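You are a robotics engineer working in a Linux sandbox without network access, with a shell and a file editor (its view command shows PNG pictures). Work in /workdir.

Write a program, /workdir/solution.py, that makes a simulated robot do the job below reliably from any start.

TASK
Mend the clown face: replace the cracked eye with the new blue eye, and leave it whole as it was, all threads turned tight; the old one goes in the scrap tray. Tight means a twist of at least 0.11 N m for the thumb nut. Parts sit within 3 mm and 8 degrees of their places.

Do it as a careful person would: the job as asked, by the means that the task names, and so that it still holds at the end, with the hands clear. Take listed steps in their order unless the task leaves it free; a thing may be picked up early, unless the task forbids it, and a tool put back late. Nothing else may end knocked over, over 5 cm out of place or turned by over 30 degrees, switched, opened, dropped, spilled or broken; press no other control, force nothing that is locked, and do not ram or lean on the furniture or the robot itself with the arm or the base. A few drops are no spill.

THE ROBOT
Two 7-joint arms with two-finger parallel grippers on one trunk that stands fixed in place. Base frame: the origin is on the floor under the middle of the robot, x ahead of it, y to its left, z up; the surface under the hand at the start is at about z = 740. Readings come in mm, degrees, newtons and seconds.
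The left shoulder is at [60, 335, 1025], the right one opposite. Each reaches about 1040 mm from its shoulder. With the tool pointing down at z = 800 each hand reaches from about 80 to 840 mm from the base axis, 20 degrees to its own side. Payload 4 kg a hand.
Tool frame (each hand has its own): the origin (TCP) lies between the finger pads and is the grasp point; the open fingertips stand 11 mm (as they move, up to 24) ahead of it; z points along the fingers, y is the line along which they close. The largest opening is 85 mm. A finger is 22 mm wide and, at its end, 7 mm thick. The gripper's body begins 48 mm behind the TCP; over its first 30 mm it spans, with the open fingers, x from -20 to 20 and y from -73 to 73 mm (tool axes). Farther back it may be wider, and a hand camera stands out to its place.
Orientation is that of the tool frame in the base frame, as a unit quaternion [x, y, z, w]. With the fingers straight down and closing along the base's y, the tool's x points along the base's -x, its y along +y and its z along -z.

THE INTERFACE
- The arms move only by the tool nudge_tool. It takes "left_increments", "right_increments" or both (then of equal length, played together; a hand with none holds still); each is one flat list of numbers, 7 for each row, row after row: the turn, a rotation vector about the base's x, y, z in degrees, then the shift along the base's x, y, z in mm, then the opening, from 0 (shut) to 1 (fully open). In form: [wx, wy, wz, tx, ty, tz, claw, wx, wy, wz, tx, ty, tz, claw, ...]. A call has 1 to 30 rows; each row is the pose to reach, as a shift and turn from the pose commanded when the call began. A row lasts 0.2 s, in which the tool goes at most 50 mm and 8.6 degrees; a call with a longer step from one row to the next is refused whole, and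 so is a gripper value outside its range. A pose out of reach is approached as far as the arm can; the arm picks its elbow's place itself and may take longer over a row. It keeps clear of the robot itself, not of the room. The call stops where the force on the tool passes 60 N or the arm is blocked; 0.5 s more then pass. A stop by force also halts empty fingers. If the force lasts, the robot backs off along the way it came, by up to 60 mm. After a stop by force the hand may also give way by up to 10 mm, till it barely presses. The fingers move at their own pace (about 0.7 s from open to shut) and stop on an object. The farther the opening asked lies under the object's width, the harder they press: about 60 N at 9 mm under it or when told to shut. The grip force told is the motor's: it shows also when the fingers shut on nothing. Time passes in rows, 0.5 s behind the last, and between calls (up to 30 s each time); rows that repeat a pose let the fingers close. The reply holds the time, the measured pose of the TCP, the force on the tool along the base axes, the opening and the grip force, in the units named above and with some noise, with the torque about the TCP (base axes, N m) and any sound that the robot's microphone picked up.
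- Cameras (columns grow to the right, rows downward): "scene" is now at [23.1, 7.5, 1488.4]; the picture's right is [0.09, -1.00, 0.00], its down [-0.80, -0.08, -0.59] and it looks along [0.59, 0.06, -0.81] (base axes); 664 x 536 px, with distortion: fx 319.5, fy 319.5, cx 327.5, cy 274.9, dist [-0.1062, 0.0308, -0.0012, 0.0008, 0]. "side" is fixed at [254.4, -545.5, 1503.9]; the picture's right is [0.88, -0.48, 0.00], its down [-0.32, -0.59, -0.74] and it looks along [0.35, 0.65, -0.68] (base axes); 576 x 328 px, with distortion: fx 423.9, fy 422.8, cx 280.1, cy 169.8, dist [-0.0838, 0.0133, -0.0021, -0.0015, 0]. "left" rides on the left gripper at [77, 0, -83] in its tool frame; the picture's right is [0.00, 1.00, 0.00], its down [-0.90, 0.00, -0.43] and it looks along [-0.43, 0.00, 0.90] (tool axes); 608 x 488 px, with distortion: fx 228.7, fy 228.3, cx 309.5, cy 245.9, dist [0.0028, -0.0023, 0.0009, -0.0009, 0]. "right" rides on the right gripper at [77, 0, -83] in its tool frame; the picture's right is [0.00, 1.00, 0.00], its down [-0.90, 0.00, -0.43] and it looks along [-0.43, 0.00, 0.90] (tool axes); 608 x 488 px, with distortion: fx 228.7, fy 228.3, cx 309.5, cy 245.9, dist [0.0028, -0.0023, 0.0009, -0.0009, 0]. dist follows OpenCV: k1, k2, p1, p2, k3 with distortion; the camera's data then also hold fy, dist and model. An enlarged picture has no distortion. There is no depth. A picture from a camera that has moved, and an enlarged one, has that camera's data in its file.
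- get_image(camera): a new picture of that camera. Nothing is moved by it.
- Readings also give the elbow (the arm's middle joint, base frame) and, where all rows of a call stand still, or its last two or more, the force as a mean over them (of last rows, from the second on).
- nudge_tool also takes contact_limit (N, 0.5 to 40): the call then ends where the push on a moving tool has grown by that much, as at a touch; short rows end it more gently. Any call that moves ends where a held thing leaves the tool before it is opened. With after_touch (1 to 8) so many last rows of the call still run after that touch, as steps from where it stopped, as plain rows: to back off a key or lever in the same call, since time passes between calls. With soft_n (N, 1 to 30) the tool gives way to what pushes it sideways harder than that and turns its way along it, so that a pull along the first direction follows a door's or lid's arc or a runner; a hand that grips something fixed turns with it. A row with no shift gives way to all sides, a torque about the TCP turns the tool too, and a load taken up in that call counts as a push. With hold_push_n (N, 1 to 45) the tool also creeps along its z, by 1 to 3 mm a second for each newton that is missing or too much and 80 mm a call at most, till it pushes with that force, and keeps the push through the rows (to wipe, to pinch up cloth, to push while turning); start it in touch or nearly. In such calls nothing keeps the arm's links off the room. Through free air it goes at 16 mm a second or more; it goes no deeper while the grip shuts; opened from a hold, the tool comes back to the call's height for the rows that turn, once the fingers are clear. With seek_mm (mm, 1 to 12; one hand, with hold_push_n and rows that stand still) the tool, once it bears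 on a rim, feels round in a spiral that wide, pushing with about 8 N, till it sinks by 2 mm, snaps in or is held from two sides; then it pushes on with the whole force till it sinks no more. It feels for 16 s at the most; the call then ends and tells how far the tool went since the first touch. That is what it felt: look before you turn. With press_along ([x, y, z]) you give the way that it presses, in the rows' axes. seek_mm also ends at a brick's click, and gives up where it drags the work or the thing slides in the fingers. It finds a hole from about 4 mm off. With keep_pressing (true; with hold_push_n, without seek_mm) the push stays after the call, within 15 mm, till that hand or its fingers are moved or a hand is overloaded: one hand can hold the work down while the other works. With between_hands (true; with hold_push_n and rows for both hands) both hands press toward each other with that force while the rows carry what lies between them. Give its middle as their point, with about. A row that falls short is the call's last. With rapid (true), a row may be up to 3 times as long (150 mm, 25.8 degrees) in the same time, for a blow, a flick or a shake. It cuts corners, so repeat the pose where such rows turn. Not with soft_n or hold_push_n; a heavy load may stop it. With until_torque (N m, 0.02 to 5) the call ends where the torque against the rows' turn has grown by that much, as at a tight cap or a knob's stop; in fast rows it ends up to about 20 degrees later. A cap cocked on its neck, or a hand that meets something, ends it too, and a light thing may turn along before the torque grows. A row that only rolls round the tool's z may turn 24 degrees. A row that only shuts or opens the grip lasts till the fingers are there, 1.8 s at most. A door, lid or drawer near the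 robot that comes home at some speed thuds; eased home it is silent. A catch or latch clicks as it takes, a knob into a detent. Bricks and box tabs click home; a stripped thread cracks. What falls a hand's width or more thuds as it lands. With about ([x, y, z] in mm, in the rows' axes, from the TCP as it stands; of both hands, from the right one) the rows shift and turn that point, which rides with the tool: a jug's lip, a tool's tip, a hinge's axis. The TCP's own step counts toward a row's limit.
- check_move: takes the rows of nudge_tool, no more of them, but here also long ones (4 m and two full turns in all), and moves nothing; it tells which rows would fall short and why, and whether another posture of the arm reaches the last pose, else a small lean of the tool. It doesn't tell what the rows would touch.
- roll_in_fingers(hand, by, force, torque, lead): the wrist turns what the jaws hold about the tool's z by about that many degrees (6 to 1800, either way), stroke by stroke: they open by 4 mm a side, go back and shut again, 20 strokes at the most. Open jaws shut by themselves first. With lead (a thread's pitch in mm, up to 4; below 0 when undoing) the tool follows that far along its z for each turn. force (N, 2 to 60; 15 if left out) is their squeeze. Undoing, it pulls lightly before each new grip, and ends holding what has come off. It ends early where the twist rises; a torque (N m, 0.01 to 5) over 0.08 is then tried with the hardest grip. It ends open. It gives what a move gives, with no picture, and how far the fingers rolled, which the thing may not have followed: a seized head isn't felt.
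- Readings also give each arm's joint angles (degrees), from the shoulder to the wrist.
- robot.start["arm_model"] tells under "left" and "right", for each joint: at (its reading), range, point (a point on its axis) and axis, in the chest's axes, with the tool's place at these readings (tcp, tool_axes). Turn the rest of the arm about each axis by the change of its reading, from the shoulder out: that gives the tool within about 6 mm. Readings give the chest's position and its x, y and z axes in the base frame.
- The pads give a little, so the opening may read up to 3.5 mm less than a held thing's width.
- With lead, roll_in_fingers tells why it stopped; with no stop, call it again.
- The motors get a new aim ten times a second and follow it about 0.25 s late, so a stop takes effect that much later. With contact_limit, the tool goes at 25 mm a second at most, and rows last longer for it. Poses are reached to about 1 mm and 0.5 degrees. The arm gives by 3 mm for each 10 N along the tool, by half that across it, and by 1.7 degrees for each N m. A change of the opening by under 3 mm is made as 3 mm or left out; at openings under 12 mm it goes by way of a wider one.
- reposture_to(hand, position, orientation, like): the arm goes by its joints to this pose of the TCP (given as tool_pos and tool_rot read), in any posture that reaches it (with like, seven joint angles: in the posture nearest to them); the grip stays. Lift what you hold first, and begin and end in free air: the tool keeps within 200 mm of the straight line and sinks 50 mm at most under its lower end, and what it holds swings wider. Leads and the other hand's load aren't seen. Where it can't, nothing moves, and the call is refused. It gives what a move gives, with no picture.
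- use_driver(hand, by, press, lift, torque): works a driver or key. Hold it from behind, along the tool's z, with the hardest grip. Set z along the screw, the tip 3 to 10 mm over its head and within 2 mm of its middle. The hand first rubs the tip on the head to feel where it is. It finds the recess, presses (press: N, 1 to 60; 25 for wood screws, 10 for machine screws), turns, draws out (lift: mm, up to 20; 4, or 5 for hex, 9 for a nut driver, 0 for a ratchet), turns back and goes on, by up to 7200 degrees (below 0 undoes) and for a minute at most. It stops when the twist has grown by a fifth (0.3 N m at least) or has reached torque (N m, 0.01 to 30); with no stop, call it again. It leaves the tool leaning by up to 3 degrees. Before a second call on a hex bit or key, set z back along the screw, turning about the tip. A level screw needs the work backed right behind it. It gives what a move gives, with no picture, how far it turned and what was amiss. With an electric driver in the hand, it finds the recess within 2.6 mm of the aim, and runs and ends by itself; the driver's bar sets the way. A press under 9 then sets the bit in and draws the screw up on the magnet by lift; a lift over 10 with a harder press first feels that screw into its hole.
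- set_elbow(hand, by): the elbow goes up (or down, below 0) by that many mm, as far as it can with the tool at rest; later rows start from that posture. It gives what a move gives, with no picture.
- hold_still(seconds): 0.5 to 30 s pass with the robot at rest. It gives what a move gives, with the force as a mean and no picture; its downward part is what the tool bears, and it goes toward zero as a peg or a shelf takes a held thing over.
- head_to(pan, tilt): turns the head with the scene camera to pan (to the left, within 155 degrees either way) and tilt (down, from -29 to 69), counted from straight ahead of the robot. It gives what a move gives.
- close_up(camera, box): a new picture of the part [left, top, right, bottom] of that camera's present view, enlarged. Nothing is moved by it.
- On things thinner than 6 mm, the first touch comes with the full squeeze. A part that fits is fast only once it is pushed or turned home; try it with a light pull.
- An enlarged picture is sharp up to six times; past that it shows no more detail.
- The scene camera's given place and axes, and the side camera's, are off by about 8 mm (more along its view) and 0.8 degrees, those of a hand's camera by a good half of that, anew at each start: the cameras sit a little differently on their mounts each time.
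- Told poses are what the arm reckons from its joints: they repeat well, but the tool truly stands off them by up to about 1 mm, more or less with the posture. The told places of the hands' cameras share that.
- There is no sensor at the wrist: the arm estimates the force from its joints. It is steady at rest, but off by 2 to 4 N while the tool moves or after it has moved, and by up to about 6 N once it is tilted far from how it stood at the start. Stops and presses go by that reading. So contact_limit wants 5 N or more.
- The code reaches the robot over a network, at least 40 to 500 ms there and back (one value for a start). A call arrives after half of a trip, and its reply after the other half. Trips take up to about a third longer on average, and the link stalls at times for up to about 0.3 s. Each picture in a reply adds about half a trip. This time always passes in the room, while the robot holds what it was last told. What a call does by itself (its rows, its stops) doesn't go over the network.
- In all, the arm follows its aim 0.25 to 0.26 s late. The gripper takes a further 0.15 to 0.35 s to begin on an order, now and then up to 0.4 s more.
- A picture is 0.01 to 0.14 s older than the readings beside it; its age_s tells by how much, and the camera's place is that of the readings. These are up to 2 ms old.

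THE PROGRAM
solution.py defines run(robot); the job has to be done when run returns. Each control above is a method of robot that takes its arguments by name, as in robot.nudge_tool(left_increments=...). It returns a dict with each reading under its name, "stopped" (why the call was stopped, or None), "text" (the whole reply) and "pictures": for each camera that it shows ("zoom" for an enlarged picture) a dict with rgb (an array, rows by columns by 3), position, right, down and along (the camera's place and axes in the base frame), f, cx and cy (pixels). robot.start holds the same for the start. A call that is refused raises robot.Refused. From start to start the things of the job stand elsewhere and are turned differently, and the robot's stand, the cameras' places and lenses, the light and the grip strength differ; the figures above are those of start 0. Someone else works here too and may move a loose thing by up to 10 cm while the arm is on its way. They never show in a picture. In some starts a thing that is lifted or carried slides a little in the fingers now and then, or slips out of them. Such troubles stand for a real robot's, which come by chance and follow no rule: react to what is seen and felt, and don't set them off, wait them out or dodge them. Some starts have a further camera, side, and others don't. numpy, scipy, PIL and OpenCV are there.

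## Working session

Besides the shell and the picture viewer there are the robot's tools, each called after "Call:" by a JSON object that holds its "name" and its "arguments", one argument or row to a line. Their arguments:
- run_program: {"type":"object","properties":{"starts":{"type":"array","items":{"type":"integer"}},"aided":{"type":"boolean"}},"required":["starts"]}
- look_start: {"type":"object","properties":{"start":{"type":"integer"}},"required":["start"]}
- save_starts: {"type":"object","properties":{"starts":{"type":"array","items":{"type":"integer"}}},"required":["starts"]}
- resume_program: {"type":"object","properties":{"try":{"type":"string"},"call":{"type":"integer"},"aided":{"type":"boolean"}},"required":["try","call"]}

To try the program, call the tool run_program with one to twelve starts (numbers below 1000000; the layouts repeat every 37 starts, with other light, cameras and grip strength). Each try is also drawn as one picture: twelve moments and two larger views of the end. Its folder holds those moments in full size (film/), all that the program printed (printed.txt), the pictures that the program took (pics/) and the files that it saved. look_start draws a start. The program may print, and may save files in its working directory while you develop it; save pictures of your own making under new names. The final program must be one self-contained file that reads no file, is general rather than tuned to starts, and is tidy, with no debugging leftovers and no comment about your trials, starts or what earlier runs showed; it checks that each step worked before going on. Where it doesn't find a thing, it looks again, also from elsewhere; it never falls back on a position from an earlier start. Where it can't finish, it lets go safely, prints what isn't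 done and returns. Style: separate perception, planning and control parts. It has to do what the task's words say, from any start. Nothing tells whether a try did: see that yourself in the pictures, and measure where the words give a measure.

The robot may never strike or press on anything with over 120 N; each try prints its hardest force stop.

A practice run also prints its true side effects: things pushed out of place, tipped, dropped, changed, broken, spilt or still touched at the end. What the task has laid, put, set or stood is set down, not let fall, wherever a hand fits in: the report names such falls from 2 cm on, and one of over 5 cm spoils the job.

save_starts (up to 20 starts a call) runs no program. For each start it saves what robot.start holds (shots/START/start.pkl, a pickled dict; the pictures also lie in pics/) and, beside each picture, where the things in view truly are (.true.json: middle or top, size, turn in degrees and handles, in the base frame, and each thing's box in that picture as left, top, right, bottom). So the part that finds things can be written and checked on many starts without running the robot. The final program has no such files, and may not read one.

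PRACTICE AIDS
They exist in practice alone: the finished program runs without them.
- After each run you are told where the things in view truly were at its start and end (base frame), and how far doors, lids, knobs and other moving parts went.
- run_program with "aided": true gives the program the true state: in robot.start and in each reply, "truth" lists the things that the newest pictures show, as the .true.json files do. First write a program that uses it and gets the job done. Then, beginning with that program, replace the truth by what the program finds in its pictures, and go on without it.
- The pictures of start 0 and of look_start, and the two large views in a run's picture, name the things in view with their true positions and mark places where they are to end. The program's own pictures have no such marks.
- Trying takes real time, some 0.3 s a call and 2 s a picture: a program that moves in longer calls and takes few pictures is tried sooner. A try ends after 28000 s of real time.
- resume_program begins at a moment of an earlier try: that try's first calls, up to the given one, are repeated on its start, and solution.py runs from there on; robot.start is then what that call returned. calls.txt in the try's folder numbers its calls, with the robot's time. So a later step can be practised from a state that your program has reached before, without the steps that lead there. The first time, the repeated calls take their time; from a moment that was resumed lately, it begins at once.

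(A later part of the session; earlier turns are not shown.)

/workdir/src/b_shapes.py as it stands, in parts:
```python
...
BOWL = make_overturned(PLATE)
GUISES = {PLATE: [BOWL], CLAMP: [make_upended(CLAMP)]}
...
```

Call:
{"name": "resume_program", "arguments": {
  "try": "023_start7",
  "call": 56,
  "aided": true
}}

```text
start 7: the program ran to its end; ended at 153 s after 29 calls; force stops 0; side effects: none; picture: runs/030_start7/film.png
truly, at the start (base frame, mm): blue eye middle [664.0, 53.0, 804.0], turned -90.0 degrees; blue eye middle [495.0, 137.0, 757.0], turned -37.0 degrees; face plate middle [655.0, 35.0, 818.0], turned -90.0 degrees; cracked eye middle [664.0, 17.0, 804.0], turned -90.0 degrees; mend scrap top [713.0, -84.0, 744.0], turned 7.0 degrees; pinned hair strip middle [535.0, 354.0, 756.0], turned 0.0 degrees; pinned hair strip middle [591.0, 354.0, 756.0], turned 0.0 degrees; pinned hair strip middle [647.0, 354.0, 756.0], turned 0.0 degrees; scrap tray middle [713.0, -84.0, 751.0], turned 7.0 degrees
truly, at the end (base frame, mm): blue eye middle [664.0, 53.0, 804.0], turned -90.0 degrees; blue eye middle [495.0, 137.0, 757.0], turned -37.0 degrees; eye clamp middle [652.0, 35.0, 798.0], turned -90.0 degrees; thumb nut middle [634.0, 35.0, 807.0], turned -90.0 degrees; face plate middle [484.0, 25.0, 766.0], turned -87.0 degrees; cracked eye middle [664.0, 17.0, 804.0], turned -90.0 degrees; mend scrap top [713.0, -84.0, 744.0], turned 7.0 degrees; scrap tray middle [713.0, -84.0, 751.0], turned 7.0 degrees; pinned hair strip middle [535.0, 354.0, 756.0], turned 0.0 degrees; pinned hair strip middle [591.0, 354.0, 756.0], turned 0.0 degrees; pinned hair strip middle [647.0, 354.0, 756.0], turned 0.0 degrees;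 pinned hair strip middle [703.0, 354.0, 756.0], turned 0.0 degrees; leaflet middle [910.0, 16.0, 873.0], turned -85.0 degrees; pinned hair strip middle [759.0, 354.0, 756.0], turned 0.0 degrees; purple doll t-shirt middle [683.0, -452.0, 761.0], its own corners (two of the hem, then the upper outer ends) [[622.0, -531.0, 742.0], [672.0, -516.0, 762.0], [777.0, -531.0, 743.0], [646.0, -359.0, 741.0]], the middle of its top edge [770.0, -481.0, 748.0], 26% lying open
ok taking off the face plate
```

```bash
cd /workdir
cat > /tmp/f.sh <<'E'
f(){ cut -c1-170 runs/$1/out.txt | grep -v "touch \[" | grep -v feel_toward | grep -v measure | awk -v a=$2 -v b=$3 '{t=substr($0,2,4)+0; if(t>=a&&t<=b)print}'; }
E
. /tmp/f.sh; f 027_start0 0 2000 | head -32; echo; f 029_start6 0 2000 | head -24; echo; f 028_start9 0 2000 | head -40
```

```text
[   0 c1] fit_plate 
[   0 c1]  bring face plate Seat
[   0 c1]   search face plate
[ 644 c3]    examine face plate [591.62 209.53 782.08]
[ 654 c9]    = examine  False 
[ 654 c10]    examine face plate [621.43 -17.89 782.08]
[ 663 c16]    = examine  False 
[ 663 c17]    examine face plate [635.64 -30.16 782.08]
[ 670 c23]    = examine  False 
[ 674 c26]    examine face plate [ 555.02 -202.66  748.78]
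[ 681 c32]     = recognise face plate Fit(1.00 P[ 555.3 -186.8  780.6][-85.  32. -11.]) err[ 0.1  0.4 -1.6] yaw-175.0 tilt146
[ 681 c32]    = examine  True 
[ 681 c32]   = search  face plate 
[ 681 c32]   fish_out face plate
[ 681 c32]    take face plate P[-46.5   0.8  -2.5] h-112.3 t58.0 21.00
[ 716 c35]     = refine face plate Fit(0.00 P[ 555.3 -186.8  780.6][-85.  32. -11.]) err[ 0.1  0.4 -1.6] yaw-175.0 tilt146
[ 716 c35]     !! SETBACK the face plate is not where it should be
[ 716 c35] recover 
[ 719 c37] fit_plate 
[ 719 c37]  bring face plate Seat
[ 719 c37]   search face plate
[ 723 c40]    examine face plate [ 627.97 -106.76  782.08]
[ 730 c46]    = examine  False 
[ 730 c47]    examine face plate [623.5  -32.67 834.38]
[ 738 c53]    = examine  False 
[ 738 c54]    examine face plate [634.69 -28.27 782.08]
[ 745 c60]    = examine  False 
[ 749 c63]    examine face plate [ 559.84 -192.21  748.78]
[ 756 c69]     = recognise face plate Fit(1.00 P[ 554.9 -186.9  781. ][-266.  -32.   11.]) err[-0.2 -0.6 -0.6] yaw-175.0 tilt146
[ 756 c69]    = examine  True 
[ 756 c69]   = search  face plate 
[ 756 c69]   fish_out face plate

[   0 c1] bring face plate Parking
[   0 c2]  = first_in_reach  Plan(-1.35 P[ 566.9 -124.8  798.9][ 0. -0.  0.]) 
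[   0 c2]  take face plate P[-7.9  0.  59. ][ 0. -0.  0.]
[  82 c4]   = refine face plate Fit(0.44 P[655.9  35.6 792.2] h3.1 t0.0) err[  28.3 -119.4   51.6] yaw83.0 tilt134
[  82 c4]   !! SETBACK the face plate is not where it should be
[  82 c4] recover 
[  84 c6] bring face plate Parking
[  87 c9]  = refine face plate Fit(0.41 P[655.8  35.3 792.2] h0.7 t0.0) err[  28.2 -119.7   51.6] yaw83.0 tilt134
[  87 c9]  search face plate
[  89 c11]   examine face plate [591.32 314.22 782.24]
[  97 c17]    = recognise face plate Fit(0.23 P[681.1 312.9 739.9] h156.9 t0.0) err[ 52.7 158.1  -0.7] yaw83.0 tilt134
[  97 c17]   = examine  False 
[ 133 c21]   examine face plate [620.21 172.14 748.94]
[ 140 c27]    = recognise face plate Fit(0.96 P[609.4 153.9 783.5][-8. 44. 12.]) err[-0.1  0.4 -2.1] yaw83.0 tilt134
[ 140 c27]   = examine  True 
[ 140 c27]  = search  face plate 
[ 140 c27]  fish_out face plate
[ 140 c27]   take face plate P[ 2.1 40.8 -2.5] h162.1 t58.0 21.00
[ 176 c30]    = refine face plate Fit(0.00 P[609.4 153.9 783.5][-8. 44. 12.]) err[-0.1  0.4 -2.1] yaw83.0 tilt134
[ 176 c30]    !! SETBACK the face plate is not where it should be
[ 176 c30] recover 
[ 179 c32] bring face plate Parking
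[ 179 c32]  search face plate
[ 187 c36]   examine face plate [681.2   74.02 782.24]

[   0 c1] bring eye clamp Parking
[   0 c1]  search eye clamp
[ 265 c3]   examine eye clamp [505.59 219.12 748.65]
[ 273 c9]    = recognise eye clamp Fit(0.21 P[532.2 279.4 740.6] h-170.7 t0.0) err[ 84.  223.6 -14.9] yaw-158.0 tilt90
[ 273 c9]   = examine  False 
[ 308 c13]   examine eye clamp [421.82  53.78 745.15]
[ 315 c19]    = recognise eye clamp Fit(0.07 P[398.6  34.1 740.6] h26.2 t0.0) err[-16.8 -11.2 -14.9] yaw-158.0 tilt90
[ 315 c19]   = examine  False 
[ 315 c20]   examine eye clamp [446.32  41.83 745.15]
[ 353 c26]    = recognise eye clamp Fit(0.11 P[420.7  71.2 740.6] h-69.0 t0.0) err[ -4.1   2.  -14.9] yaw-158.0 tilt90
[ 353 c26]   = examine  False 
[ 353 c27]   examine eye clamp [517.91 220.85 745.15]
[ 392 c33]    = recognise eye clamp Fit(0.05 P[496.2 263.  740.6] h-9.0 t0.0) err[ 82.4 207.2 -14.9] yaw-158.0 tilt90
[ 392 c33]   = examine  False 
[ 427 c36]   examine eye clamp [527.58 217.07 748.65]
[ 436 c42]   = examine  False 
[ 445 c49]   examine eye clamp [555.85 259.55 748.65]
[ 454 c55]    = recognise eye clamp Fit(0.16 P[526.6 258.  740.6] h27.6 t0.0) err[111.  213.  -14.9] yaw-158.0 tilt90
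[ 454 c55]   = examine  False 
[ 485 c57]     > nudge_tool right hand out of reach, approached as far as the arm can: row 1 (row 1: the arm would meet the other arm [444.9, 289.0, 924.7] F [1.1, 1.3, -
[ 486 c58]     > nudge_tool right hand out of reach, approached as far as the arm can: row 1 (row 1: the arm would meet the other arm [444.9, 289.1, 924.7] F [1.0, 1.3, -
[ 487 c59]     > nudge_tool right hand out of reach, approached as far as the arm can: row 1 (row 1: the arm would meet the other arm [444.9, 289.1, 924.7] F [1.1, 1.2, -
[ 488 c60]     > nudge_tool right hand out of reach, approached as far as the arm can: row 1 (row 1: the arm would meet the other arm [444.9, 289.1, 924.7] F [1.0, 1.3, -
[ 488 c61]     > nudge_tool right hand out of reach, approached as far as the arm can: row 1 (row 1: the arm would meet the other arm [444.9, 289.0, 924.7] F [1.1, 1.4, -
[ 489 c62]     > nudge_tool right hand out of reach, approached as far as the arm can: row 1 (row 1: the arm would meet the other arm [444.9, 289.0, 924.7] F [1.1, 1.3, -
[ 490 c63]     > nudge_tool right hand out of reach, approached as far as the arm can: row 1 (row 1: the arm would meet the other arm [444.9, 289.0, 924.7] F [1.1, 1.2, -
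[ 491 c64]     > nudge_tool right hand out of reach, approached as far as the arm can: row 1 (row 1: the arm would meet the other arm [444.9, 289.1, 924.7] F [1.0, 1.4, -
[ 492 c65]     > nudge_tool right hand out of reach, approached as far as the arm can: row 1 (row 1: the arm would meet the other arm [444.9, 289.1, 924.7] F [0.9, 1.4, -
[ 493 c66]     > nudge_tool right hand out of reach, approached as far as the arm can: row 1 (row 1: the arm would meet the other arm [444.9, 289.0, 924.7] F [1.1, 1.4, -
[ 494 c67]     > nudge_tool right hand out of reach, approached as far as the arm can: row 1 (row 1: the arm would meet the other arm [444.9, 289.0, 924.7] F [1.0, 1.4, -
[ 494 c68]     > nudge_tool right hand out of reach, approached as far as the arm can: row 1 (row 1: the arm would meet the other arm [444.9, 289.0, 924.7] F [1.0, 1.3, -
[ 495 c69]     > nudge_tool right hand out of reach, approached as far as the arm can: row 1 (row 1: the arm would meet the other arm [444.9, 289.1, 924.7] F [1.0, 1.4, -
[ 496 c70]     > nudge_tool right hand out of reach, approached as far as the arm can: row 1 (row 1: the arm would meet the other arm [444.9, 289.1, 924.7] F [1.1, 1.3, -
[ 497 c71]     > nudge_tool right hand out of reach, approached as far as the arm can: row 1 (row 1: the arm would meet the other arm [444.9, 289.1, 924.7] F [1.0, 1.3, -
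[ 498 c72]     > nudge_tool right hand out of reach, approached as far as the arm can: row 1 (row 1: the arm would meet the other arm [444.9, 289.0, 924.7] F [1.0, 1.3, -
[ 499 c73]     > nudge_tool right hand out of reach, approached as far as the arm can: row 1 (row 1: the arm would meet the other arm [444.9, 289.0, 924.7] F [1.1, 1.3, -
[ 500 c74]     > nudge_tool right hand out of reach, approached as far as the arm can: row 1 (row 1: the arm would meet the other arm [444.9, 289.1, 924.7] F [1.0, 1.4, -
[ 501 c75]     > nudge_tool right hand out of reach, approached as far as the arm can: row 1 (row 1: the arm would meet the other arm [444.9, 289.1, 924.7] F [0.9, 1.3, -
[ 502 c76]     > nudge_tool right hand out of reach, approached as far as the arm can: row 1 (row 1: the arm would meet the other arm [444.9, 289.1, 924.7] F [1.0, 1.3, -
[ 502 c77]     > nudge_tool right hand out of reach, approached as far as the arm can: row 1 (row 1: the arm would meet the other arm [444.9, 289.0, 924.7] F [1.1, 1.4, -
```

```bash
cd /workdir && wc -l src/*.py && cat src/a_head.py src/b_shapes.py src/c_core.py
```

```text
  136 src/a_head.py
  224 src/b_shapes.py
  253 src/c_core.py
  163 src/d_find.py
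  394 src/e_plan.py
  414 src/f_arm.py
  343 src/g_job.py
 1927 total
"""Mends the clown face: swaps its cracked eye for the new blue one.

The face plate, the thumb nut and the eye clamp come off and are laid on the table, the cracked
eye goes into the scrap tray, and everything goes back over the new eye. One arm does the work
and sees by its hand camera. Lengths are in mm, angles in degrees, poses are 4 x 4 matrices.

The file has four parts: geometry, perception, planning and control.
"""
from collections import namedtuple
from contextlib import suppress
from functools import lru_cache
from itertools import product

import cv2
import numpy as np
from scipy import ndimage
from scipy.spatial import ConvexHull
from scipy.spatial.transform import Rotation


# ======================================================================================
# Geometry: poses, and the shapes of the parts and of the hand
# ======================================================================================

UP = np.array([0.0, 0.0, 1.0])


def turn(vector):
    """The rotation matrix of a rotation vector in degrees."""
    return Rotation.from_rotvec(vector, degrees=True).as_matrix()


def turn_vector(matrix):
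    return Rotation.from_matrix(matrix[:3, :3]).as_rotvec(degrees=True)


def pose(place=(0, 0, 0), axes=None):
    matrix = np.eye(4)
    matrix[:3, 3] = place
    if axes is not None:
        matrix[:3, :3] = axes
    return matrix


def upright(place, heading=0.0):
    return pose(place, turn(UP * heading))


def spun(heading):
    return upright((0, 0, 0), heading)


def shifted(matrix, shift):
    return pose(matrix[:3, 3] + shift, matrix[:3, :3])


def raised(matrix, height):
    """A pose, lifted if need be so that it is no lower than a height."""
    return shifted(matrix, UP * max(0.0, height - matrix[2, 3]))


def carry(matrix, points):
    """Points given in the frame of a pose, in the outer frame."""
    return np.asarray(points, float) @ matrix[:3, :3].T + matrix[:3, 3]


def inverse(matrix):
    return pose(-matrix[:3, :3].T @ matrix[:3, 3], matrix[:3, :3].T)


def unit(vector):
    return vector / np.linalg.norm(vector, axis=-1, keepdims=True)


def bearing(vector):
    return float(np.degrees(np.arctan2(vector[1], vector[0])))


def angle_between(first, second):
    return float(np.degrees(np.arccos(np.clip(unit(first) @ unit(second), -1, 1))))


def difference(first, second):
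    """How far two poses are apart, and by what angle."""
    return (np.linalg.norm((first - second)[:3, 3]),
            np.linalg.norm(turn_vector(first @ inverse(second))))


def wrapped(angle):
    return (angle + 180) % 360 - 180


def tilt_of(matrix):
    return angle_between(matrix[:3, 2], UP)


def arc(radius, height, centre=(0, 0), first=0, last=360, step=1.0):
    """Points on a level circle, about `step` apart."""
    count = max(8, int(np.radians(abs(last - first)) * radius / step))
    angles = np.radians(np.linspace(first, last, count, endpoint=False))
    return np.c_[centre[0] + radius * np.cos(angles), centre[1] + radius * np.sin(angles),
                 np.full(count, float(height))]


def lathe(profile, centre=(0, 0), step=1.0):
    """Points on a round body, from the (radius, height) pairs of its profile."""
    return np.vstack([arc(radius, height, centre, step=step) for radius, height in profile])


def dome(radius, rise, base, first=0):
    """The profile of an egg's end, from a latitude on."""
    latitudes = np.radians(np.arange(first, 89, 7))
    return list(zip(radius * np.cos(latitudes), base + rise * np.sin(latitudes)))


def corners(xs, ys, zs):
    return np.array([(x, y, z) for x in xs for y in ys for z in zs], float)


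def prism(points, height):
    return np.vstack([points, points + UP * height])


def mirrored(half):
    """A closed curve from its half on one side of the x axis."""
    return np.vstack([half, half[::-1] * [1, -1, 1]])


def wire(solid, step=3.0):
    """Points along all edges of a convex solid."""
    faces = ConvexHull(solid).simplices
    pairs = np.unique(np.sort(np.vstack([faces[:, :2], faces[:, 1:], faces[:, ::2]])), axis=0)
    return np.vstack([np.linspace(start, end, 2 + int(np.linalg.norm(end - start) / step))
                      for start, end in solid[pairs]])


# An outline is a closed curve, or the silhouette of a convex solid, with a material inside it
# (None: any edge will do). It is seen only while the part's top faces the camera by at least the
# cosine `facing` (below 0: its underside), and only where the solids in `behind` don't cover it.
Outline = namedtuple('Outline', 'points material solid facing behind', defaults=(False, 0.0, ()))

# The hand, in the tool frame.

FINGERS_DOWN = np.diag([-1.0, 1.0, -1.0])
CAMERA_IN_TOOL = pose((77, 0, -83), turn((0, -25.54, 0)) @ turn((0, 0, 90)))
PINCH_AHEAD = 16.0
WIDE_OPEN = 85.0
BEHIND_THE_FINGERS = [corners((-20, 20), (-73, 73), (-48, -78)),
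                      corners((45, 100), (-25, 25), (-68, -110)),
                      lathe([(48, -78), (48, -160), (60, -200), (60, -320)], step=25)]


def tool_pose(place, yaw=0.0, lean=0.0, roll=0.0):
    """The tool pointing down, leant toward its camera, rolled toward a finger, and then yawed."""
    axes = Rotation.from_euler('ZXY', (yaw, roll, -lean), degrees=True).as_matrix()
    return pose(place, axes @ FINGERS_DOWN)


def backed(tool, distance):
    return tool @ pose((0, 0, -distance))


def tip_reach(opening):
    """How far the fingertips stand ahead of the TCP: the fingers swing on links as they close."""
    return 11.4 + 57.15 * (np.sqrt(1 - (opening / 114.3 - 0.096) ** 2) - 0.7604)


def pad_solid(opening, side):
    tip = tip_reach(opening)
    bend = np.radians(np.linspace(0, 90, 6))
    edge = np.vstack([np.c_[5.8 + 5.2 * np.cos(bend), tip - 5.2 + 5.2 * np.sin(bend)],
                      [11, tip - 37.5]])
    return np.array([(way * x, side * (opening / 2 + y), z)
                     for x, z in edge for way in (1, -1) for y in (0, 6.5)])


def link_solids(opening, side):
    """The back of a finger and the two links that carry it."""
    tip, half = tip_reach(opening), opening / 2
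    return [corners((-8, 8), side * np.array([half + 7, half + 14.5]), (tip - 7, tip - 45)),
            np.vstack([corners((-14, 14), side * np.array([half + 3, half + 20]), [tip - 35]),
                       corners((-20, 20), side * np.array([half + 1, half + 12]), [tip - 50]),
                       corners((-20, 20), side * np.array([6, 20]), [-75])]),
            np.vstack([corners((-12, 12), side * np.array([half + 10, half + 30]), [tip - 41]),
                       corners((-12, 12), side * np.array([half + 20, half + 35]), [tip - 52]),
                       corners((-12, 12), side * np.array([48, 68]), [-85])])]


def finger_solids(opening):
    return [solid for side in (1, -1)
            for solid in (pad_solid(opening, side), *link_solids(opening, side))]


def hand_in_view(opening):
    """Solids that cover all that the hand's camera sees of the hand."""
    return [corners((-30, 30), (-55, 55), (-54, -80)),
            *finger_solids(opening - 0.8), *finger_solids(opening + 2)]


@lru_cache(None)
def hand_points(opening):
    return np.vstack([*(wire(solid) for solid in finger_solids(opening)),
                      *(wire(solid, 8.0) for solid in BEHIND_THE_FINGERS)])


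HAND_HULL = hand_points(28)[ConvexHull(hand_points(28)).vertices]


def pad_outlines(opening):
    return [Outline(pad_solid(opening, side), 'dark', True, behind=link_solids(opening, side))
            for side in (1, -1)]


# The parts. Each frame has its origin on the part's underside; x points from chin to brow.


class Part:
    """A loose thing: how it looks, what room it takes and how it is held.

    `patch` tells the material by which it is searched for, the middle of that patch and the range
    of its area; `sure` is the share of its outline that has to be seen. A round part may also rest
    on its side or on its top, in the poses `lying` and `overturned`; `tilts` are those at which it
    is looked for when it is not at rest. `pinch` is the point between the pads, `floor` the least
    height of the fingertips, `width` the opening when it is held, `spins` the ways round it can be
    held, and `depth` how far it has to rise to leave its seat.
    """

    def __init__(self, name, shape, solids, patch, sure=0.55, lying=None, overturned=None,
                 tilts=range(0, 181, 30), pinch=(0, 0, 0), floor=0.0, width=0.0,
                 spins=range(0, 360, 10), depth=0.0):
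        self.name, self.shape, self.solids, self.sure = name, shape, solids, sure
        self.lying, self.is_round, self.tilts = lying, lying is not None, tilts
        self.standing = [np.eye(4)] + ([] if overturned is None else [overturned])
        self.material, self.middle, self.areas = patch
        self.pinch, self.floor, self.width = np.array(pinch, float), floor, width
        self.spins, self.depth = spins, depth
        self.points = np.vstack([wire(solid) for solid in solids])
        self.centre = (self.points.min(0) + self.points.max(0)) / 2
        self.radius = np.linalg.norm(self.points - self.centre, axis=1).max()


def make_plate():
    middle = np.array([-7.9, 0.0, 42.3])
    nose = lathe(dome(9.5, 11, middle[2], -70), middle[:2])
    across = np.linspace(-0.9, 0.9, 25)
    mouth = np.vstack([np.c_[-32.0 + 11.3 * across ** 2, 14.15 * across, 28.65 + 2.6 * across ** 2],
                       np.c_[-25.6 + 4.9 * across ** 2, -14.15 * across, np.full(25, 31.4)]])
    rounding = [(np.cos(angle) ** 0.69, 31.2 * np.sin(angle) ** 0.69)
                for angle in np.radians(np.arange(0, 89, 8))]
    shell = lathe(rounding, step=0.08) * [47.6, 42.6, 1]
    coarse = lathe(rounding[::2], step=0.35) * [47.6, 42.6, 1]
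    return Part('face plate',
                [Outline(nose, 'red', True), Outline(mouth, 'red', facing=0.2, behind=[nose]),
                 Outline(shell, None, True, behind=[nose])],
                [coarse, lathe(dome(9.5, 11, middle[2], -70)[::4], middle[:2], 5)],
                ('red', middle, (130, 520)), tilts=(0, 25, 50),
                pinch=middle + UP * 0.7, floor=33, width=18.8, depth=36)


def make_overturned(plate):
    """The face plate as it looks when it has fallen on its nose: a bowl with a thin rim."""
    rims = [arc(1, 0, step=0.02) * size for size in ((47.2, 42.2, 0), (44.3, 39.4, 0))]
    return Part(plate.name, [Outline(rim, None, facing=-0.2) for rim in rims], plate.solids,
                ('skin', (0, 0, 9), (3000, 9000)), sure=0.65, tilts=(125, 150))


def make_nut():
    wheel, collar = [(9.68, 2.1), (9.68, 10.5)], [(6.75, 0), (6.75, 2.1)]
    body, foot = lathe(wheel, step=0.7), lathe(collar, step=0.7)
    return Part('thumb nut',
                [Outline(body, 'brass', True, behind=[foot]),
                 Outline(foot, 'brass', True, behind=[body]),
                 *(Outline(arc(radius, height, step=0.6), None, facing=facing)
                   for radius, height, facing in ((3.32, 10.5, 0.3), (9.54, 10.5, 0.3),
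                                                  (3.32, 0, -0.3), (9.54, 2.1, -0.3))),
                 Outline(arc(6.75, 2.1, step=0.3), None, facing=-0.3, behind=[foot * 0.96])],
                [lathe([collar[0], *wheel], step=4)], ('brass', (0, 0, 6), (130, 520)),
                lying=pose((0, 0, 8.7), turn((0, 90, 0))),
                overturned=pose((0, 0, 10.5), turn((0, 180, 0))),
                pinch=(0, 0, 9.5), floor=1.4, width=18.4, depth=8)


def make_clamp():
    rim = np.vstack([arc(8.9, 9, (0, 0), 177, 90, 0.8),
                     np.linspace((0, 8.9, 9), (16.5, 8.9, 9), 20),
                     arc(13.76, 9, (29.7, 17.95), 205, -55, 0.8),
                     np.linspace((37.5, 4, 9), (38.5, 0.4, 9), 4)])
    rings = [(29.7, side * 17.95) for side in (1, -1)]
    return Part('eye clamp',
                [Outline(mirrored(rim), 'grey', facing=0.3),
                 Outline(arc(3.69, 9, step=0.5), None, facing=0.3),
                 *(Outline(arc(10.6, 9, ring, step=0.8), None, facing=0.3) for ring in rings)],
                [prism(np.vstack([arc(8.9, 0, step=4), arc(8.9, 0, (29.7, 0), step=4)]), 9),
                 *(prism(arc(13.76, 0, ring, step=5), 9) for ring in rings)],
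                ('slate', (22, 0, 8), (700, 2300)), tilts=(0, 25, 50),
                pinch=(2, 0, 9.5), floor=1.2, width=18.0, spins=(0, 180), depth=30)


def make_upended(clamp):
    """The eye clamp as it looks when it has come to stand on its edge."""
    solids = clamp.solids
    shape = [Outline(solid, 'grey', True, behind=solids[:index] + solids[index + 1:])
             for index, solid in enumerate(solids)]
    return Part(clamp.name, shape, solids, ('slate', (22, 0, 4.5), (300, 1600)), tilts=(70, 90))


def make_eye(name, iris):
    profile = [(9.96, 5.8), *dome(9.96, 5.9, 28.1)]
    body = lathe(profile, step=0.7)
    flange = lathe([(10.6, 0), (11.92, 1.8), (11.92, 5.8)], step=0.7)
    return Part(name,
                [Outline(body, None, True, behind=[flange]),
                 Outline(flange, None, True, behind=[body]),
                 Outline(arc(11.92, 5.8, step=0.7), None, facing=0.2, behind=[body]),
                 Outline(arc(10.6, 0, step=0.7), None, facing=-0.2),
                 Outline(arc(6.62, 33, step=0.6), iris, facing=0.55),
                 Outline(arc(2.62, 34.5, step=0.5), 'shade', facing=0.55)],
                [lathe([profile[0], *profile[1::3]], step=4), lathe([(12, 0), (12, 5.8)], step=4)],
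                ('pale', (0, 0, 18), (110, 1100)), 0.6, pose((0, 0, 12.4), turn((0, 95, 0))),
                pinch=(0, 0, 23.7), floor=8, width=19.8, depth=9)


def make_tray():
    quarter = arc(8, 0, (34.5, 26.7), 0, 91, 1.5)
    rim = np.vstack([quarter * [x, y, 1] for x in (1, -1) for y in (1, -1)])
    body = np.vstack([rim * [0.93, 0.92, 1], rim + UP * 21])
    walls = [corners((-42.5, 42.5), side * np.array([30, 35]), (0, 22)) for side in (1, -1)]
    walls += [corners(side * np.array([37.5, 42.5]), (-35, 35), (0, 22)) for side in (1, -1)]
    return Part('scrap tray', [Outline(body, 'grey', True)],
                [corners((-40, 40), (-32, 32), (0, 4)), *walls],
                ('slate', (0, 0, 14), (3000, 9500)), sure=0.37)


def make_head():
    """The solids of the fixed head, in the frame of the face plate that sits on it."""
    edge = arc(1, 0, step=0.3)
    rim = [prism(np.vstack([pair * [47, 42, 1], pair * [40, 35, 1]]), 4.5)
           for pair in np.stack([edge, np.roll(edge, 1, 0)], axis=1)]
    return [corners((-67, 56), (-55, 55), (-52, -41)), corners((-60, -40), (-20, 20), (-45, -8)),
            corners((-25, 5), (-48, 48), (-25, -3)), prism(edge * [48, 43, 1] - UP * 40, 39.6),
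            lathe([(3, 0), (3, 20.7)], (-21, 0), 3), *rim]


PLATE, NUT, CLAMP, TRAY = make_plate(), make_nut(), make_clamp(), make_tray()
OLD_EYE, NEW_EYE = make_eye('cracked eye', 'grey'), make_eye('new eye', 'blue')
GOOD_EYE = make_eye('good eye', 'blue')
BOWL = make_overturned(PLATE)
GUISES = {PLATE: [BOWL], CLAMP: [make_upended(CLAMP)]}
HEAD_SOLIDS = make_head()

# Where the parts sit in the head.
HEAD_ABOVE_TABLE = 52.3
CLAMP_SEAT = pose((-21, 0, 0.7))
NUT_SEAT = pose((-21, 0, 9.7))
SOCKETS = {side: pose((8.7, side * 18, -5)) for side in (1, -1)}
THREAD_LENGTH = 6.2
LOOSE_NUT_HEIGHT = 6.8
TRAY_FLOOR = pose((0, 0, 4))


# ======================================================================================
# Perception: pictures, colours and the fitting of outlines
# ======================================================================================

def ramp(values, low, high):
    return np.clip((values - low) / (high - low), 0, 1)


# How much a pixel looks like each material, from its redness, yellowness and brightness,
# all three as logarithms and counted from the table's wood.
MATERIALS = {
    'wood': lambda red, yellow, light: (ramp(np.hypot(red, yellow), 0.16, 0.08)
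                                        * ramp(light, -1.1, -0.7)),
    'red': lambda red, yellow, light: ramp(red, 0.35, 0.85),
    'blue': lambda red, yellow, light: ramp(red, -0.25, -0.6),
    'brass': lambda red, yellow, light: ramp(yellow, 0.05, 0.45),
    'skin': lambda red, yellow, light: ramp(red - yellow, 0.03, 0.13) * ramp(yellow, -0.26, -0.16),
    'grey': lambda red, yellow, light: ramp(red + yellow, 0.05, -0.4),
    'pale': lambda red, yellow, light: ramp(red + yellow, 0, -0.26) * ramp(light, -0.7, -0.3),
    'slate': lambda red, yellow, light: ramp(red + yellow, 0, -0.3) * ramp(light, -0.1, -0.5),
    'dark': lambda red, yellow, light: ramp(light, -0.4, -1.3),
    'shade': lambda red, yellow, light: -1.5 * light,
}


def wood_colour(rgb):
    """The colour of the table's top, which fills much of any wide picture."""
    pixels = np.reshape(rgb, (-1, 3)).astype(np.float32) + 1
    red, green, blue = np.log(pixels).T
    wooden = (abs(red - green - 0.17) < 0.15) & (abs(green - blue - 0.31) < 0.16) & (green > 4.2)
    return np.median(pixels[wooden] if wooden.any() else pixels, axis=0)


class Camera:
    """What has been learnt about a camera: its error on the mount and the colour of wood in it."""

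    def __init__(self):
        self.mount = np.eye(4)
        self.wood = None


def told_pose(picture):
    axes = np.array([picture[name] for name in ('right', 'down', 'along')], float).T
    return pose(picture['position'], Rotation.from_matrix(axes).as_matrix())


class View:
    """An undistorted picture and the place it was taken from.

    A view from the hand also knows the tool's pose and the opening, and what the hand blocks.
    """

    def __init__(self, picture, camera, tool_place=None, opening=None):
        self.rgb = np.asarray(picture['rgb'], np.float32)
        self.camera = camera
        self.focal = float(picture['f'])
        self.centre = np.array([picture['cx'], picture['cy']], float)
        self.told = told_pose(picture)
        self.opening, self.tool, self.blinds = opening, None, []
        if tool_place is not None:
            self.tool = pose(tool_place, (self.told @ inverse(CAMERA_IN_TOOL))[:3, :3])
            self.told = self.tool @ CAMERA_IN_TOOL
            self.blinds = [carry(self.tool, solid) for solid in hand_in_view(opening)]
        self._colours = None
        self._materials = {}

    @property
    def frame(self):
        return self.told @ self.camera.mount

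    @property
    def origin(self):
        return self.frame[:3, 3]

    def project(self, points, frame=None):
        """The pixels of points, and how many pixels a millimetre spans at each."""
        local = carry(inverse(self.frame if frame is None else frame), points)
        scale = self.focal / np.maximum(local[..., 2], 5.0)
        return self.centre + local[..., :2] * scale[..., None], scale

    def ray(self, pixels):
        flat = (np.asarray(pixels, float) - self.centre) / self.focal
        return unit(np.concatenate([flat, np.ones_like(flat[..., :1])], -1) @ self.frame[:3, :3].T)

    def at_height(self, pixels, height):
        ray = self.ray(pixels)
        return self.origin + ray * (height - self.origin[2]) / np.minimum(ray[..., 2:], -0.02)

    def holds(self, pixels, margin=0):
        size = np.array(self.rgb.shape[1::-1])
        return np.all((pixels >= margin) & (pixels <= size - 1 - margin), axis=-1)

    def cover(self, solids, frame=None):
        """The mask of the pixels that some convex solids cover."""
        mask = np.zeros(self.rgb.shape[:2], np.uint8)
        for solid in solids:
            pixels = np.clip(self.project(solid, frame)[0], -4000, 4000)
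            cv2.fillConvexPoly(mask, cv2.convexHull(np.round(pixels).astype(np.int32)), 1)
        return mask.astype(bool)

    def material(self, name):
        if self._colours is None:
            levels = np.log(cv2.GaussianBlur(self.rgb, (0, 0), 0.9) / self.camera.wood + 0.03)
            red, green, blue = np.moveaxis(levels, -1, 0)
            self._colours = red - green, green - blue, green
        if name not in self._materials:
            self._materials[name] = MATERIALS[name](*self._colours)
        return self._materials[name]


def sample(image, pixels):
    return ndimage.map_coordinates(image, [pixels[..., 1], pixels[..., 0]], order=1, mode='nearest')


def trace(outline, place, view, frame):
    """The points of an outline as a view sees it, in the part's frame, and their outward normals."""
    points = outline.points
    if outline.solid:
        pixels = view.project(carry(place, points), frame)[0]
        points = points[cv2.convexHull(pixels.astype(np.float32), returnPoints=False)[:, 0]]
        ring = np.vstack([points, points[:1]])
        pixels, scale = view.project(carry(place, ring), frame)
        along = np.r_[0, np.cumsum(np.linalg.norm(np.diff(pixels, axis=0), axis=1))] / scale.mean()
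        stations = np.arange(0, along[-1] - 0.4, 0.8)
        points = np.column_stack([np.interp(stations, along, axis) for axis in ring.T])
    pixels = view.project(carry(place, points), frame)[0]
    chords = np.roll(pixels, -1, 0) - np.roll(pixels, 1, 0)
    normals = unit(chords[:, ::-1] * [1, -1] + 1e-9)
    return points, normals * np.sign(np.sum(normals * (pixels - pixels.mean(0))))


EDGE_DOUBT = 0.8
Marks = namedtuple('Marks', 'points normals edges found')


def locate_edges(view, outline, lines, half):
    """On each line of pixels, where the outline's material ends: counted in samples from the middle.

    The material picks the edge; the steepest change of colour next to it tells its exact place.
    """
    layers = np.array([sample(layer, lines) for layer in np.moveaxis(view.rgb, -1, 0)])
    steepness = np.linalg.norm(ndimage.gaussian_filter1d(layers, half / 2.5, order=1), axis=0)
    if outline.material is None:
        level = ndimage.uniform_filter1d(np.linalg.norm(layers, axis=0), 2 * half + 1)
        drops = np.minimum(5 * half * steepness / (level + 40), 0.6)
    else:
        kernel = np.r_[np.arange(1, half + 1), 0, -np.arange(half, 0, -1)] / (half * (half + 1) / 2)
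        drops = ndimage.correlate1d(sample(view.material(outline.material), lines), kernel)
    middle, rows = lines.shape[1] // 2, np.arange(len(lines))
    places = np.arange(2 * half + 1, 2 * (middle - half))
    nearness = 1 - 0.5 * ((places - middle) / (places[-1] - middle)) ** 2
    picked = places[np.argmax(drops[:, places] * nearness, axis=1)]
    around = picked[:, None] + np.arange(-half, half + 1)
    best = around[rows, np.argmax(steepness[rows[:, None], around], axis=1)]
    before, peak, after = (steepness[rows, best + k] for k in (-1, 0, 1))
    fine = np.clip(0.5 * (after - before) / np.maximum(2 * peak - before - after, 1e-6), -1, 1)
    return best + fine - middle, drops[rows, picked]


def screened(points, origin, screens):
    """Which points have a convex solid, given by its planes, between them and the origin."""
    hidden = np.zeros(len(points), bool)
    for planes in screens:
        heights = planes[:, :3] @ origin + planes[:, 3] + 0.3
        rates = (points - origin) @ planes[:, :3].T + 1e-12
        crossings = -heights / rates
        enter = np.where(rates < 0, crossings, 0).max(axis=1)
        hidden |= enter < np.where(rates > 0, crossings, 1).min(axis=1).clip(max=0.992)
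    return hidden


def find_edges(shape, place, view, frame, blocked, screens, reach):
    """Looks across each outline of a shape, up to `reach` either way, for the edge it makes."""
    marks = [Marks(np.zeros((0, 3)), np.zeros((0, 2)), np.zeros((0, 2)), np.zeros(0, bool))]
    for outline in shape:
        facing = unit(frame[:3, 3] - carry(place, outline.points.mean(0))) @ place[:3, 2]
        if facing * outline.facing < outline.facing ** 2:
            continue
        points, normals = trace(outline, place, view, frame)
        pixels, scale = view.project(carry(place, points), frame)
        hidden = blocked | view.cover([carry(place, solid) for solid in outline.behind], frame)
        seen = view.holds(pixels, 2) & (sample(hidden.view(np.uint8), pixels) == 0)
        seen &= ~screened(carry(place, points), frame[:3, 3], screens)
        if not seen.any():
            continue
        points, normals, pixels, scale = points[seen], normals[seen], pixels[seen], scale.mean()
        step = max(0.5, 0.06 * scale)
        half = max(3, int(round(0.4 * scale / step)))
        count = max(3, int(reach * scale / step)) + 2 * half + 1
        lines = pixels[:, None] + np.arange(-count, count + 1)[:, None] * step * normals[:, None]
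        offsets, strengths = locate_edges(view, outline, lines, half)
        marks.append(Marks(points, normals, pixels + step * offsets[:, None] * normals,
                           strengths > 0.13))
    return Marks(*(np.concatenate(column) for column in zip(*marks)))


Fit = namedtuple('Fit', 'place score mount')


def fit(shape, guess, views, slack, reach=4.0, axes=np.eye(3), pivot=None, others=(),
        mount_slack=(0,) * 6, anchors=()):
    """Moves a shape from a guess until its outlines lie on the edges in the views.

    `slack` tells how far it is expected to shift along and turn about `axes`, and `mount_slack`
    the same for the camera on its mount; what has no slack stays as it is. `others` are solids
    that may stand in front of it, `anchors` further (view, shape, pose) triples with a known pose.
    The score is the share of the visible outline that has found its edge.
    """
    slack = np.array([*slack, *mount_slack], float)
    free = np.flatnonzero(slack)
    pivot = carry(guess, shape[0].points.mean(0) if pivot is None else pivot)
    screens = [ConvexHull(solid).equations for solid in others]
    blocked = [view.cover(view.blinds) for view in views]
    blocked += [view.cover([]) for view, _, _ in anchors]

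    def unpack(values):
        change = np.zeros(12)
        change[free] = values * slack[free]
        spin = turn(axes @ change[3:6])
        place = pose(pivot - spin @ pivot + axes @ change[:3], spin) @ guess
        sights = [(view, shape, place) for view in views] + list(anchors)
        return sights, sights[0][0].camera.mount @ pose(change[6:9], turn(change[9:]))

    def misses(values, marks):
        sights, mount = unpack(values)
        parts = []
        for (view, _, place), mark in zip(sights, marks):
            pixels, scale = view.project(carry(place, mark.points), view.told @ mount)
            parts.append(np.sum((pixels - mark.edges) * mark.normals, axis=1) / scale)
        return np.concatenate(parts)

    values = np.zeros(len(free))
    for width in [*np.geomspace(reach, 0.8, 1 + int(2 * np.log2(reach / 0.8))), 0.8]:
        sights, mount = unpack(values)
        marks = [find_edges(outlines, place, view, view.told @ mount, mask, screens, width)
                 for (view, outlines, place), mask in zip(sights, blocked)]
        found = np.concatenate([mark.found for mark in marks])
        if found.sum() < 6:
            return Fit(sights[0][2], 0.0, mount)
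        miss = misses(values, marks)
        slopes = np.array([(misses(values + 1e-3 * way, marks) - miss) / 1e-3
                           for way in np.eye(len(free))]).reshape(len(free), len(miss)).T
        for _ in range(3):
            weights = found / (1 + (miss / (0.3 * width)) ** 2) / (EDGE_DOUBT * width) ** 2
            stiffness = slopes.T @ (slopes * weights[:, None]) + np.eye(len(free))
            step = -np.linalg.solve(stiffness, slopes.T @ (weights * miss) + values)
            values, miss = values + step, miss + slopes @ step
    sights, mount = unpack(values)
    tolerance = max(0.45, 0.9 / min(view.project(place[:3, 3])[1] for view, _, place in sights))
    hits = np.sum(found & (np.abs(miss) < tolerance))
    return Fit(sights[0][2], float(hits / max(len(miss), 40)), mount)
```

```bash
cd /workdir && cat src/d_find.py
```

```text
# ======================================================================================
# Perception: finding the parts, on the table and in the hand
# ======================================================================================

TABLE_ABOUT = 740.0


def disc(radius):
    return cv2.getStructuringElement(cv2.MORPH_ELLIPSE, (2 * radius + 1,) * 2)


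Patch = namedtuple('Patch', 'view pixel place')


def patches(view, part, level, known=()):
    """The patches of a part's material and size in a view, were the part to stand at that level."""
    mask = (view.material(part.material) > 0.5) & ~view.cover([*view.blinds, *known])
    mask = cv2.morphologyEx(ndimage.binary_fill_holes(mask).view(np.uint8), cv2.MORPH_OPEN, disc(1))
    _, _, boxes, pixels = cv2.connectedComponentsWithStats(mask)
    places = view.at_height(pixels, level + part.middle[2])
    areas = boxes[:, 4] * (view.ray(pixels) @ view.frame[:3, 2]) / view.project(places)[1] ** 2
    return [Patch(view, pixel, place) for pixel, place, area
            in list(zip(pixels, places, areas))[1:] if part.areas[0] < area < part.areas[1]]


def share_of(view, material, points):
    """How much of what a view shows at some points is of a material."""
    pixels = view.project(points)[0]
    seen = view.holds(pixels) & (sample(view.cover(view.blinds).view(np.uint8), pixels) == 0)
    return float(np.sum(sample(view.material(material), pixels)[seen]) / max(seen.sum(), 1))


def noses(view):
    """Red patches that may be the clown's nose, first those with most of the table round them."""
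    def wood_around(patch):
        rings = [arc(radius, TABLE_ABOUT, patch.place, 90, 270, 6) for radius in (90, 120, 150)]
        return share_of(view, 'wood', np.vstack(rings))

    found = patches(view, PLATE, TABLE_ABOUT + HEAD_ABOVE_TABLE)
    return sorted((patch for patch in found if wood_around(patch) > 0.35),
                  key=wood_around, reverse=True)


def crossing(patches):
    """The point nearest to the lines of sight of some patches, and how far it is off them."""
    rays = [patch.view.ray(patch.pixel) for patch in patches]
    across = np.array([np.eye(3) - np.outer(ray, ray) for ray in rays])
    origins = np.array([patch.view.origin for patch in patches])
    point = np.linalg.lstsq(np.vstack(across), np.einsum('nij,nj->ni', across, origins).ravel(),
                            rcond=None)[0]
    return point, np.linalg.norm(np.einsum('nij,nj->ni', across, point - origins), axis=1).max()


def middles(part, views, level, known=()):
    """Points where two views agree on a patch of a part's material."""
    first, second = (patches(view, part, level, known) for view in views)
    crossings = [crossing((one, other)) for one in first for other in second]
    return [point for point, miss in crossings if miss < 2 + 0.15 * part.radius]


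def attitudes(part):
    """The ways in which a part comes to rest, as poses on a table at height 0."""
    if part.is_round:
        return part.standing + [spun(heading) @ part.lying for heading in range(0, 360, 30)]
    return [spun(heading) for heading in range(0, 360, 24)]


def refine(part, guess, views, others=(), reach=4.0):
    """The fit of a part that keeps its height and its tilt."""
    spin = 0 if part.is_round and tilt_of(guess) < 5 else 3 * reach
    return fit(part.shape, guess, views, (reach, reach, 0, 0, 0, spin), reach, others=others)


def tumbles(part):
    """The ways in which a part may be turned when it leans on something."""
    tips = [spun(way) @ pose(axes=turn((0, tilt, 0))) @ spun(-way) for tilt in part.tilts
            for way in np.linspace(0, 360, 1 + int(11 * np.sin(np.radians(tilt))), endpoint=False)]
    return tips if part.is_round else [tip @ rest for tip in tips for rest in attitudes(part)]


def best_of(fits):
    return max(fits, key=lambda found: found.score)


def recognise(part, middle, views, table, others=()):
    """The best fit of a part round a point: at rest on the table, or else leaning on something."""
    def centred(attitude):
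        return shifted(attitude, middle - carry(attitude, part.middle))

    def loosely(guess, reach=5.0):
        return fit(part.shape, guess, views, (5, 5, 5, 15, 15, 15), reach, pivot=part.middle,
                   others=others)

    resting = best_of(refine(part, pose([*centred(rest)[:2, 3], table]) @ rest, views, others,
                             5.0 + 0.1 * part.radius) for rest in attitudes(part))
    if part is TRAY:
        return resting
    fits = [loosely(resting.place)]
    if max(resting.score, fits[0].score) < 0.8:
        rough = sorted((loosely(centred(tumble), 12.0) for tumble in tumbles(part)),
                       key=lambda found: found.score)
        fits += [loosely(found.place) for found in rough[-3:]]
    leaning = best_of(fits)
    return leaning if leaning.score > max(0.72, resting.score + 0.1) else resting


def recognise_face(middle, views):
    """The best fit of the nose and the mouth round a point, for a face that looks straight up."""
    guesses = [upright(middle, heading) @ pose(-PLATE.middle) for heading in range(0, 360, 20)]
    centred = fit(PLATE.shape[:1], guesses[0], views, (6, 6, 6, 0, 0, 0), 6.0).place
    fits = [fit(PLATE.shape[:2], shifted(guess, (centred - guesses[0])[:3, 3]), views,
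                (2, 2, 2, 0, 0, 12), pivot=PLATE.middle) for guess in guesses]
    return best_of(fits)


def mount_by_fingers(view):
    """Where the hand's camera sits on its mount, from where it sees the finger pads."""
    pads = pad_outlines(view.opening)
    return fit(pads, view.tool, [], (0,) * 6, 12.0, mount_slack=(5, 5, 8, 0, 0, 0.5),
               anchors=[(view, pads, view.tool)])


def mount_by_face(head, views, finger_view, reach):
    """The head's pose and the camera's mount together, from views of the face from many sides."""
    return fit(PLATE.shape[:2], head, views, (5, 5, 5, 0, 0, 5), reach, pivot=PLATE.middle,
               mount_slack=(4, 4, 6, 1, 1, 1),
               anchors=[(finger_view, pad_outlines(finger_view.opening), finger_view.tool)])


def blueness(view, place):
    """How blue the iris of an eye at that place looks."""
    return share_of(view, 'blue', carry(place, lathe([(3.8, 34), (5.2, 33.6)])))


Hold = namedtuple('Hold', 'part place score')


def take_hold(part, place, view, others):
    """How a part lies in the fingers that have just shut on it where it rests."""
    axes = view.tool[:3, :3]
    level = turn(UP * bearing(axes[:, 1]))
    slack = (1.5, 0.6, 0, 0, 0, 0 if part.is_round and tilt_of(place) < 5 else 2)
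    found = fit(part.shape, place, [view], slack, 2.5, level, part.pinch, others)
    place = found.place if found.score > 0.45 else place
    return Hold(part, inverse(view.tool) @ place, found.score)


def check_hold(hold, view):
    """How a carried part lies in the fingers now: it may have slid or swung. None if not seen."""
    part, place, axes = hold.part, view.tool @ hold.place, view.tool[:3, :3]
    same = fit(part.shape, place, [view], (0,) * 6, 0.8)
    if same.score > max(0.55, hold.score - 0.12):
        return hold
    pinch = carry(place, part.pinch)
    turns = [(0, swing, 0) for swing in (0, 9, -9, 18, -18, 30, -30)]
    turns += [] if part.is_round else [(0, 0, twist) for twist in (6, -6, 14, -14)]
    best = best_of(fit(part.shape, pose(pinch, turn(axes @ vector)) @ shifted(place, -pinch),
                       [view], (2, 0.5, 2, 2, 7, 4), 4.0, axes, part.pinch) for vector in turns)
    if best.score > max(0.5, same.score + 0.12):
        return Hold(part, inverse(view.tool) @ best.place, best.score)
    return hold if same.score > 0.42 else None
```

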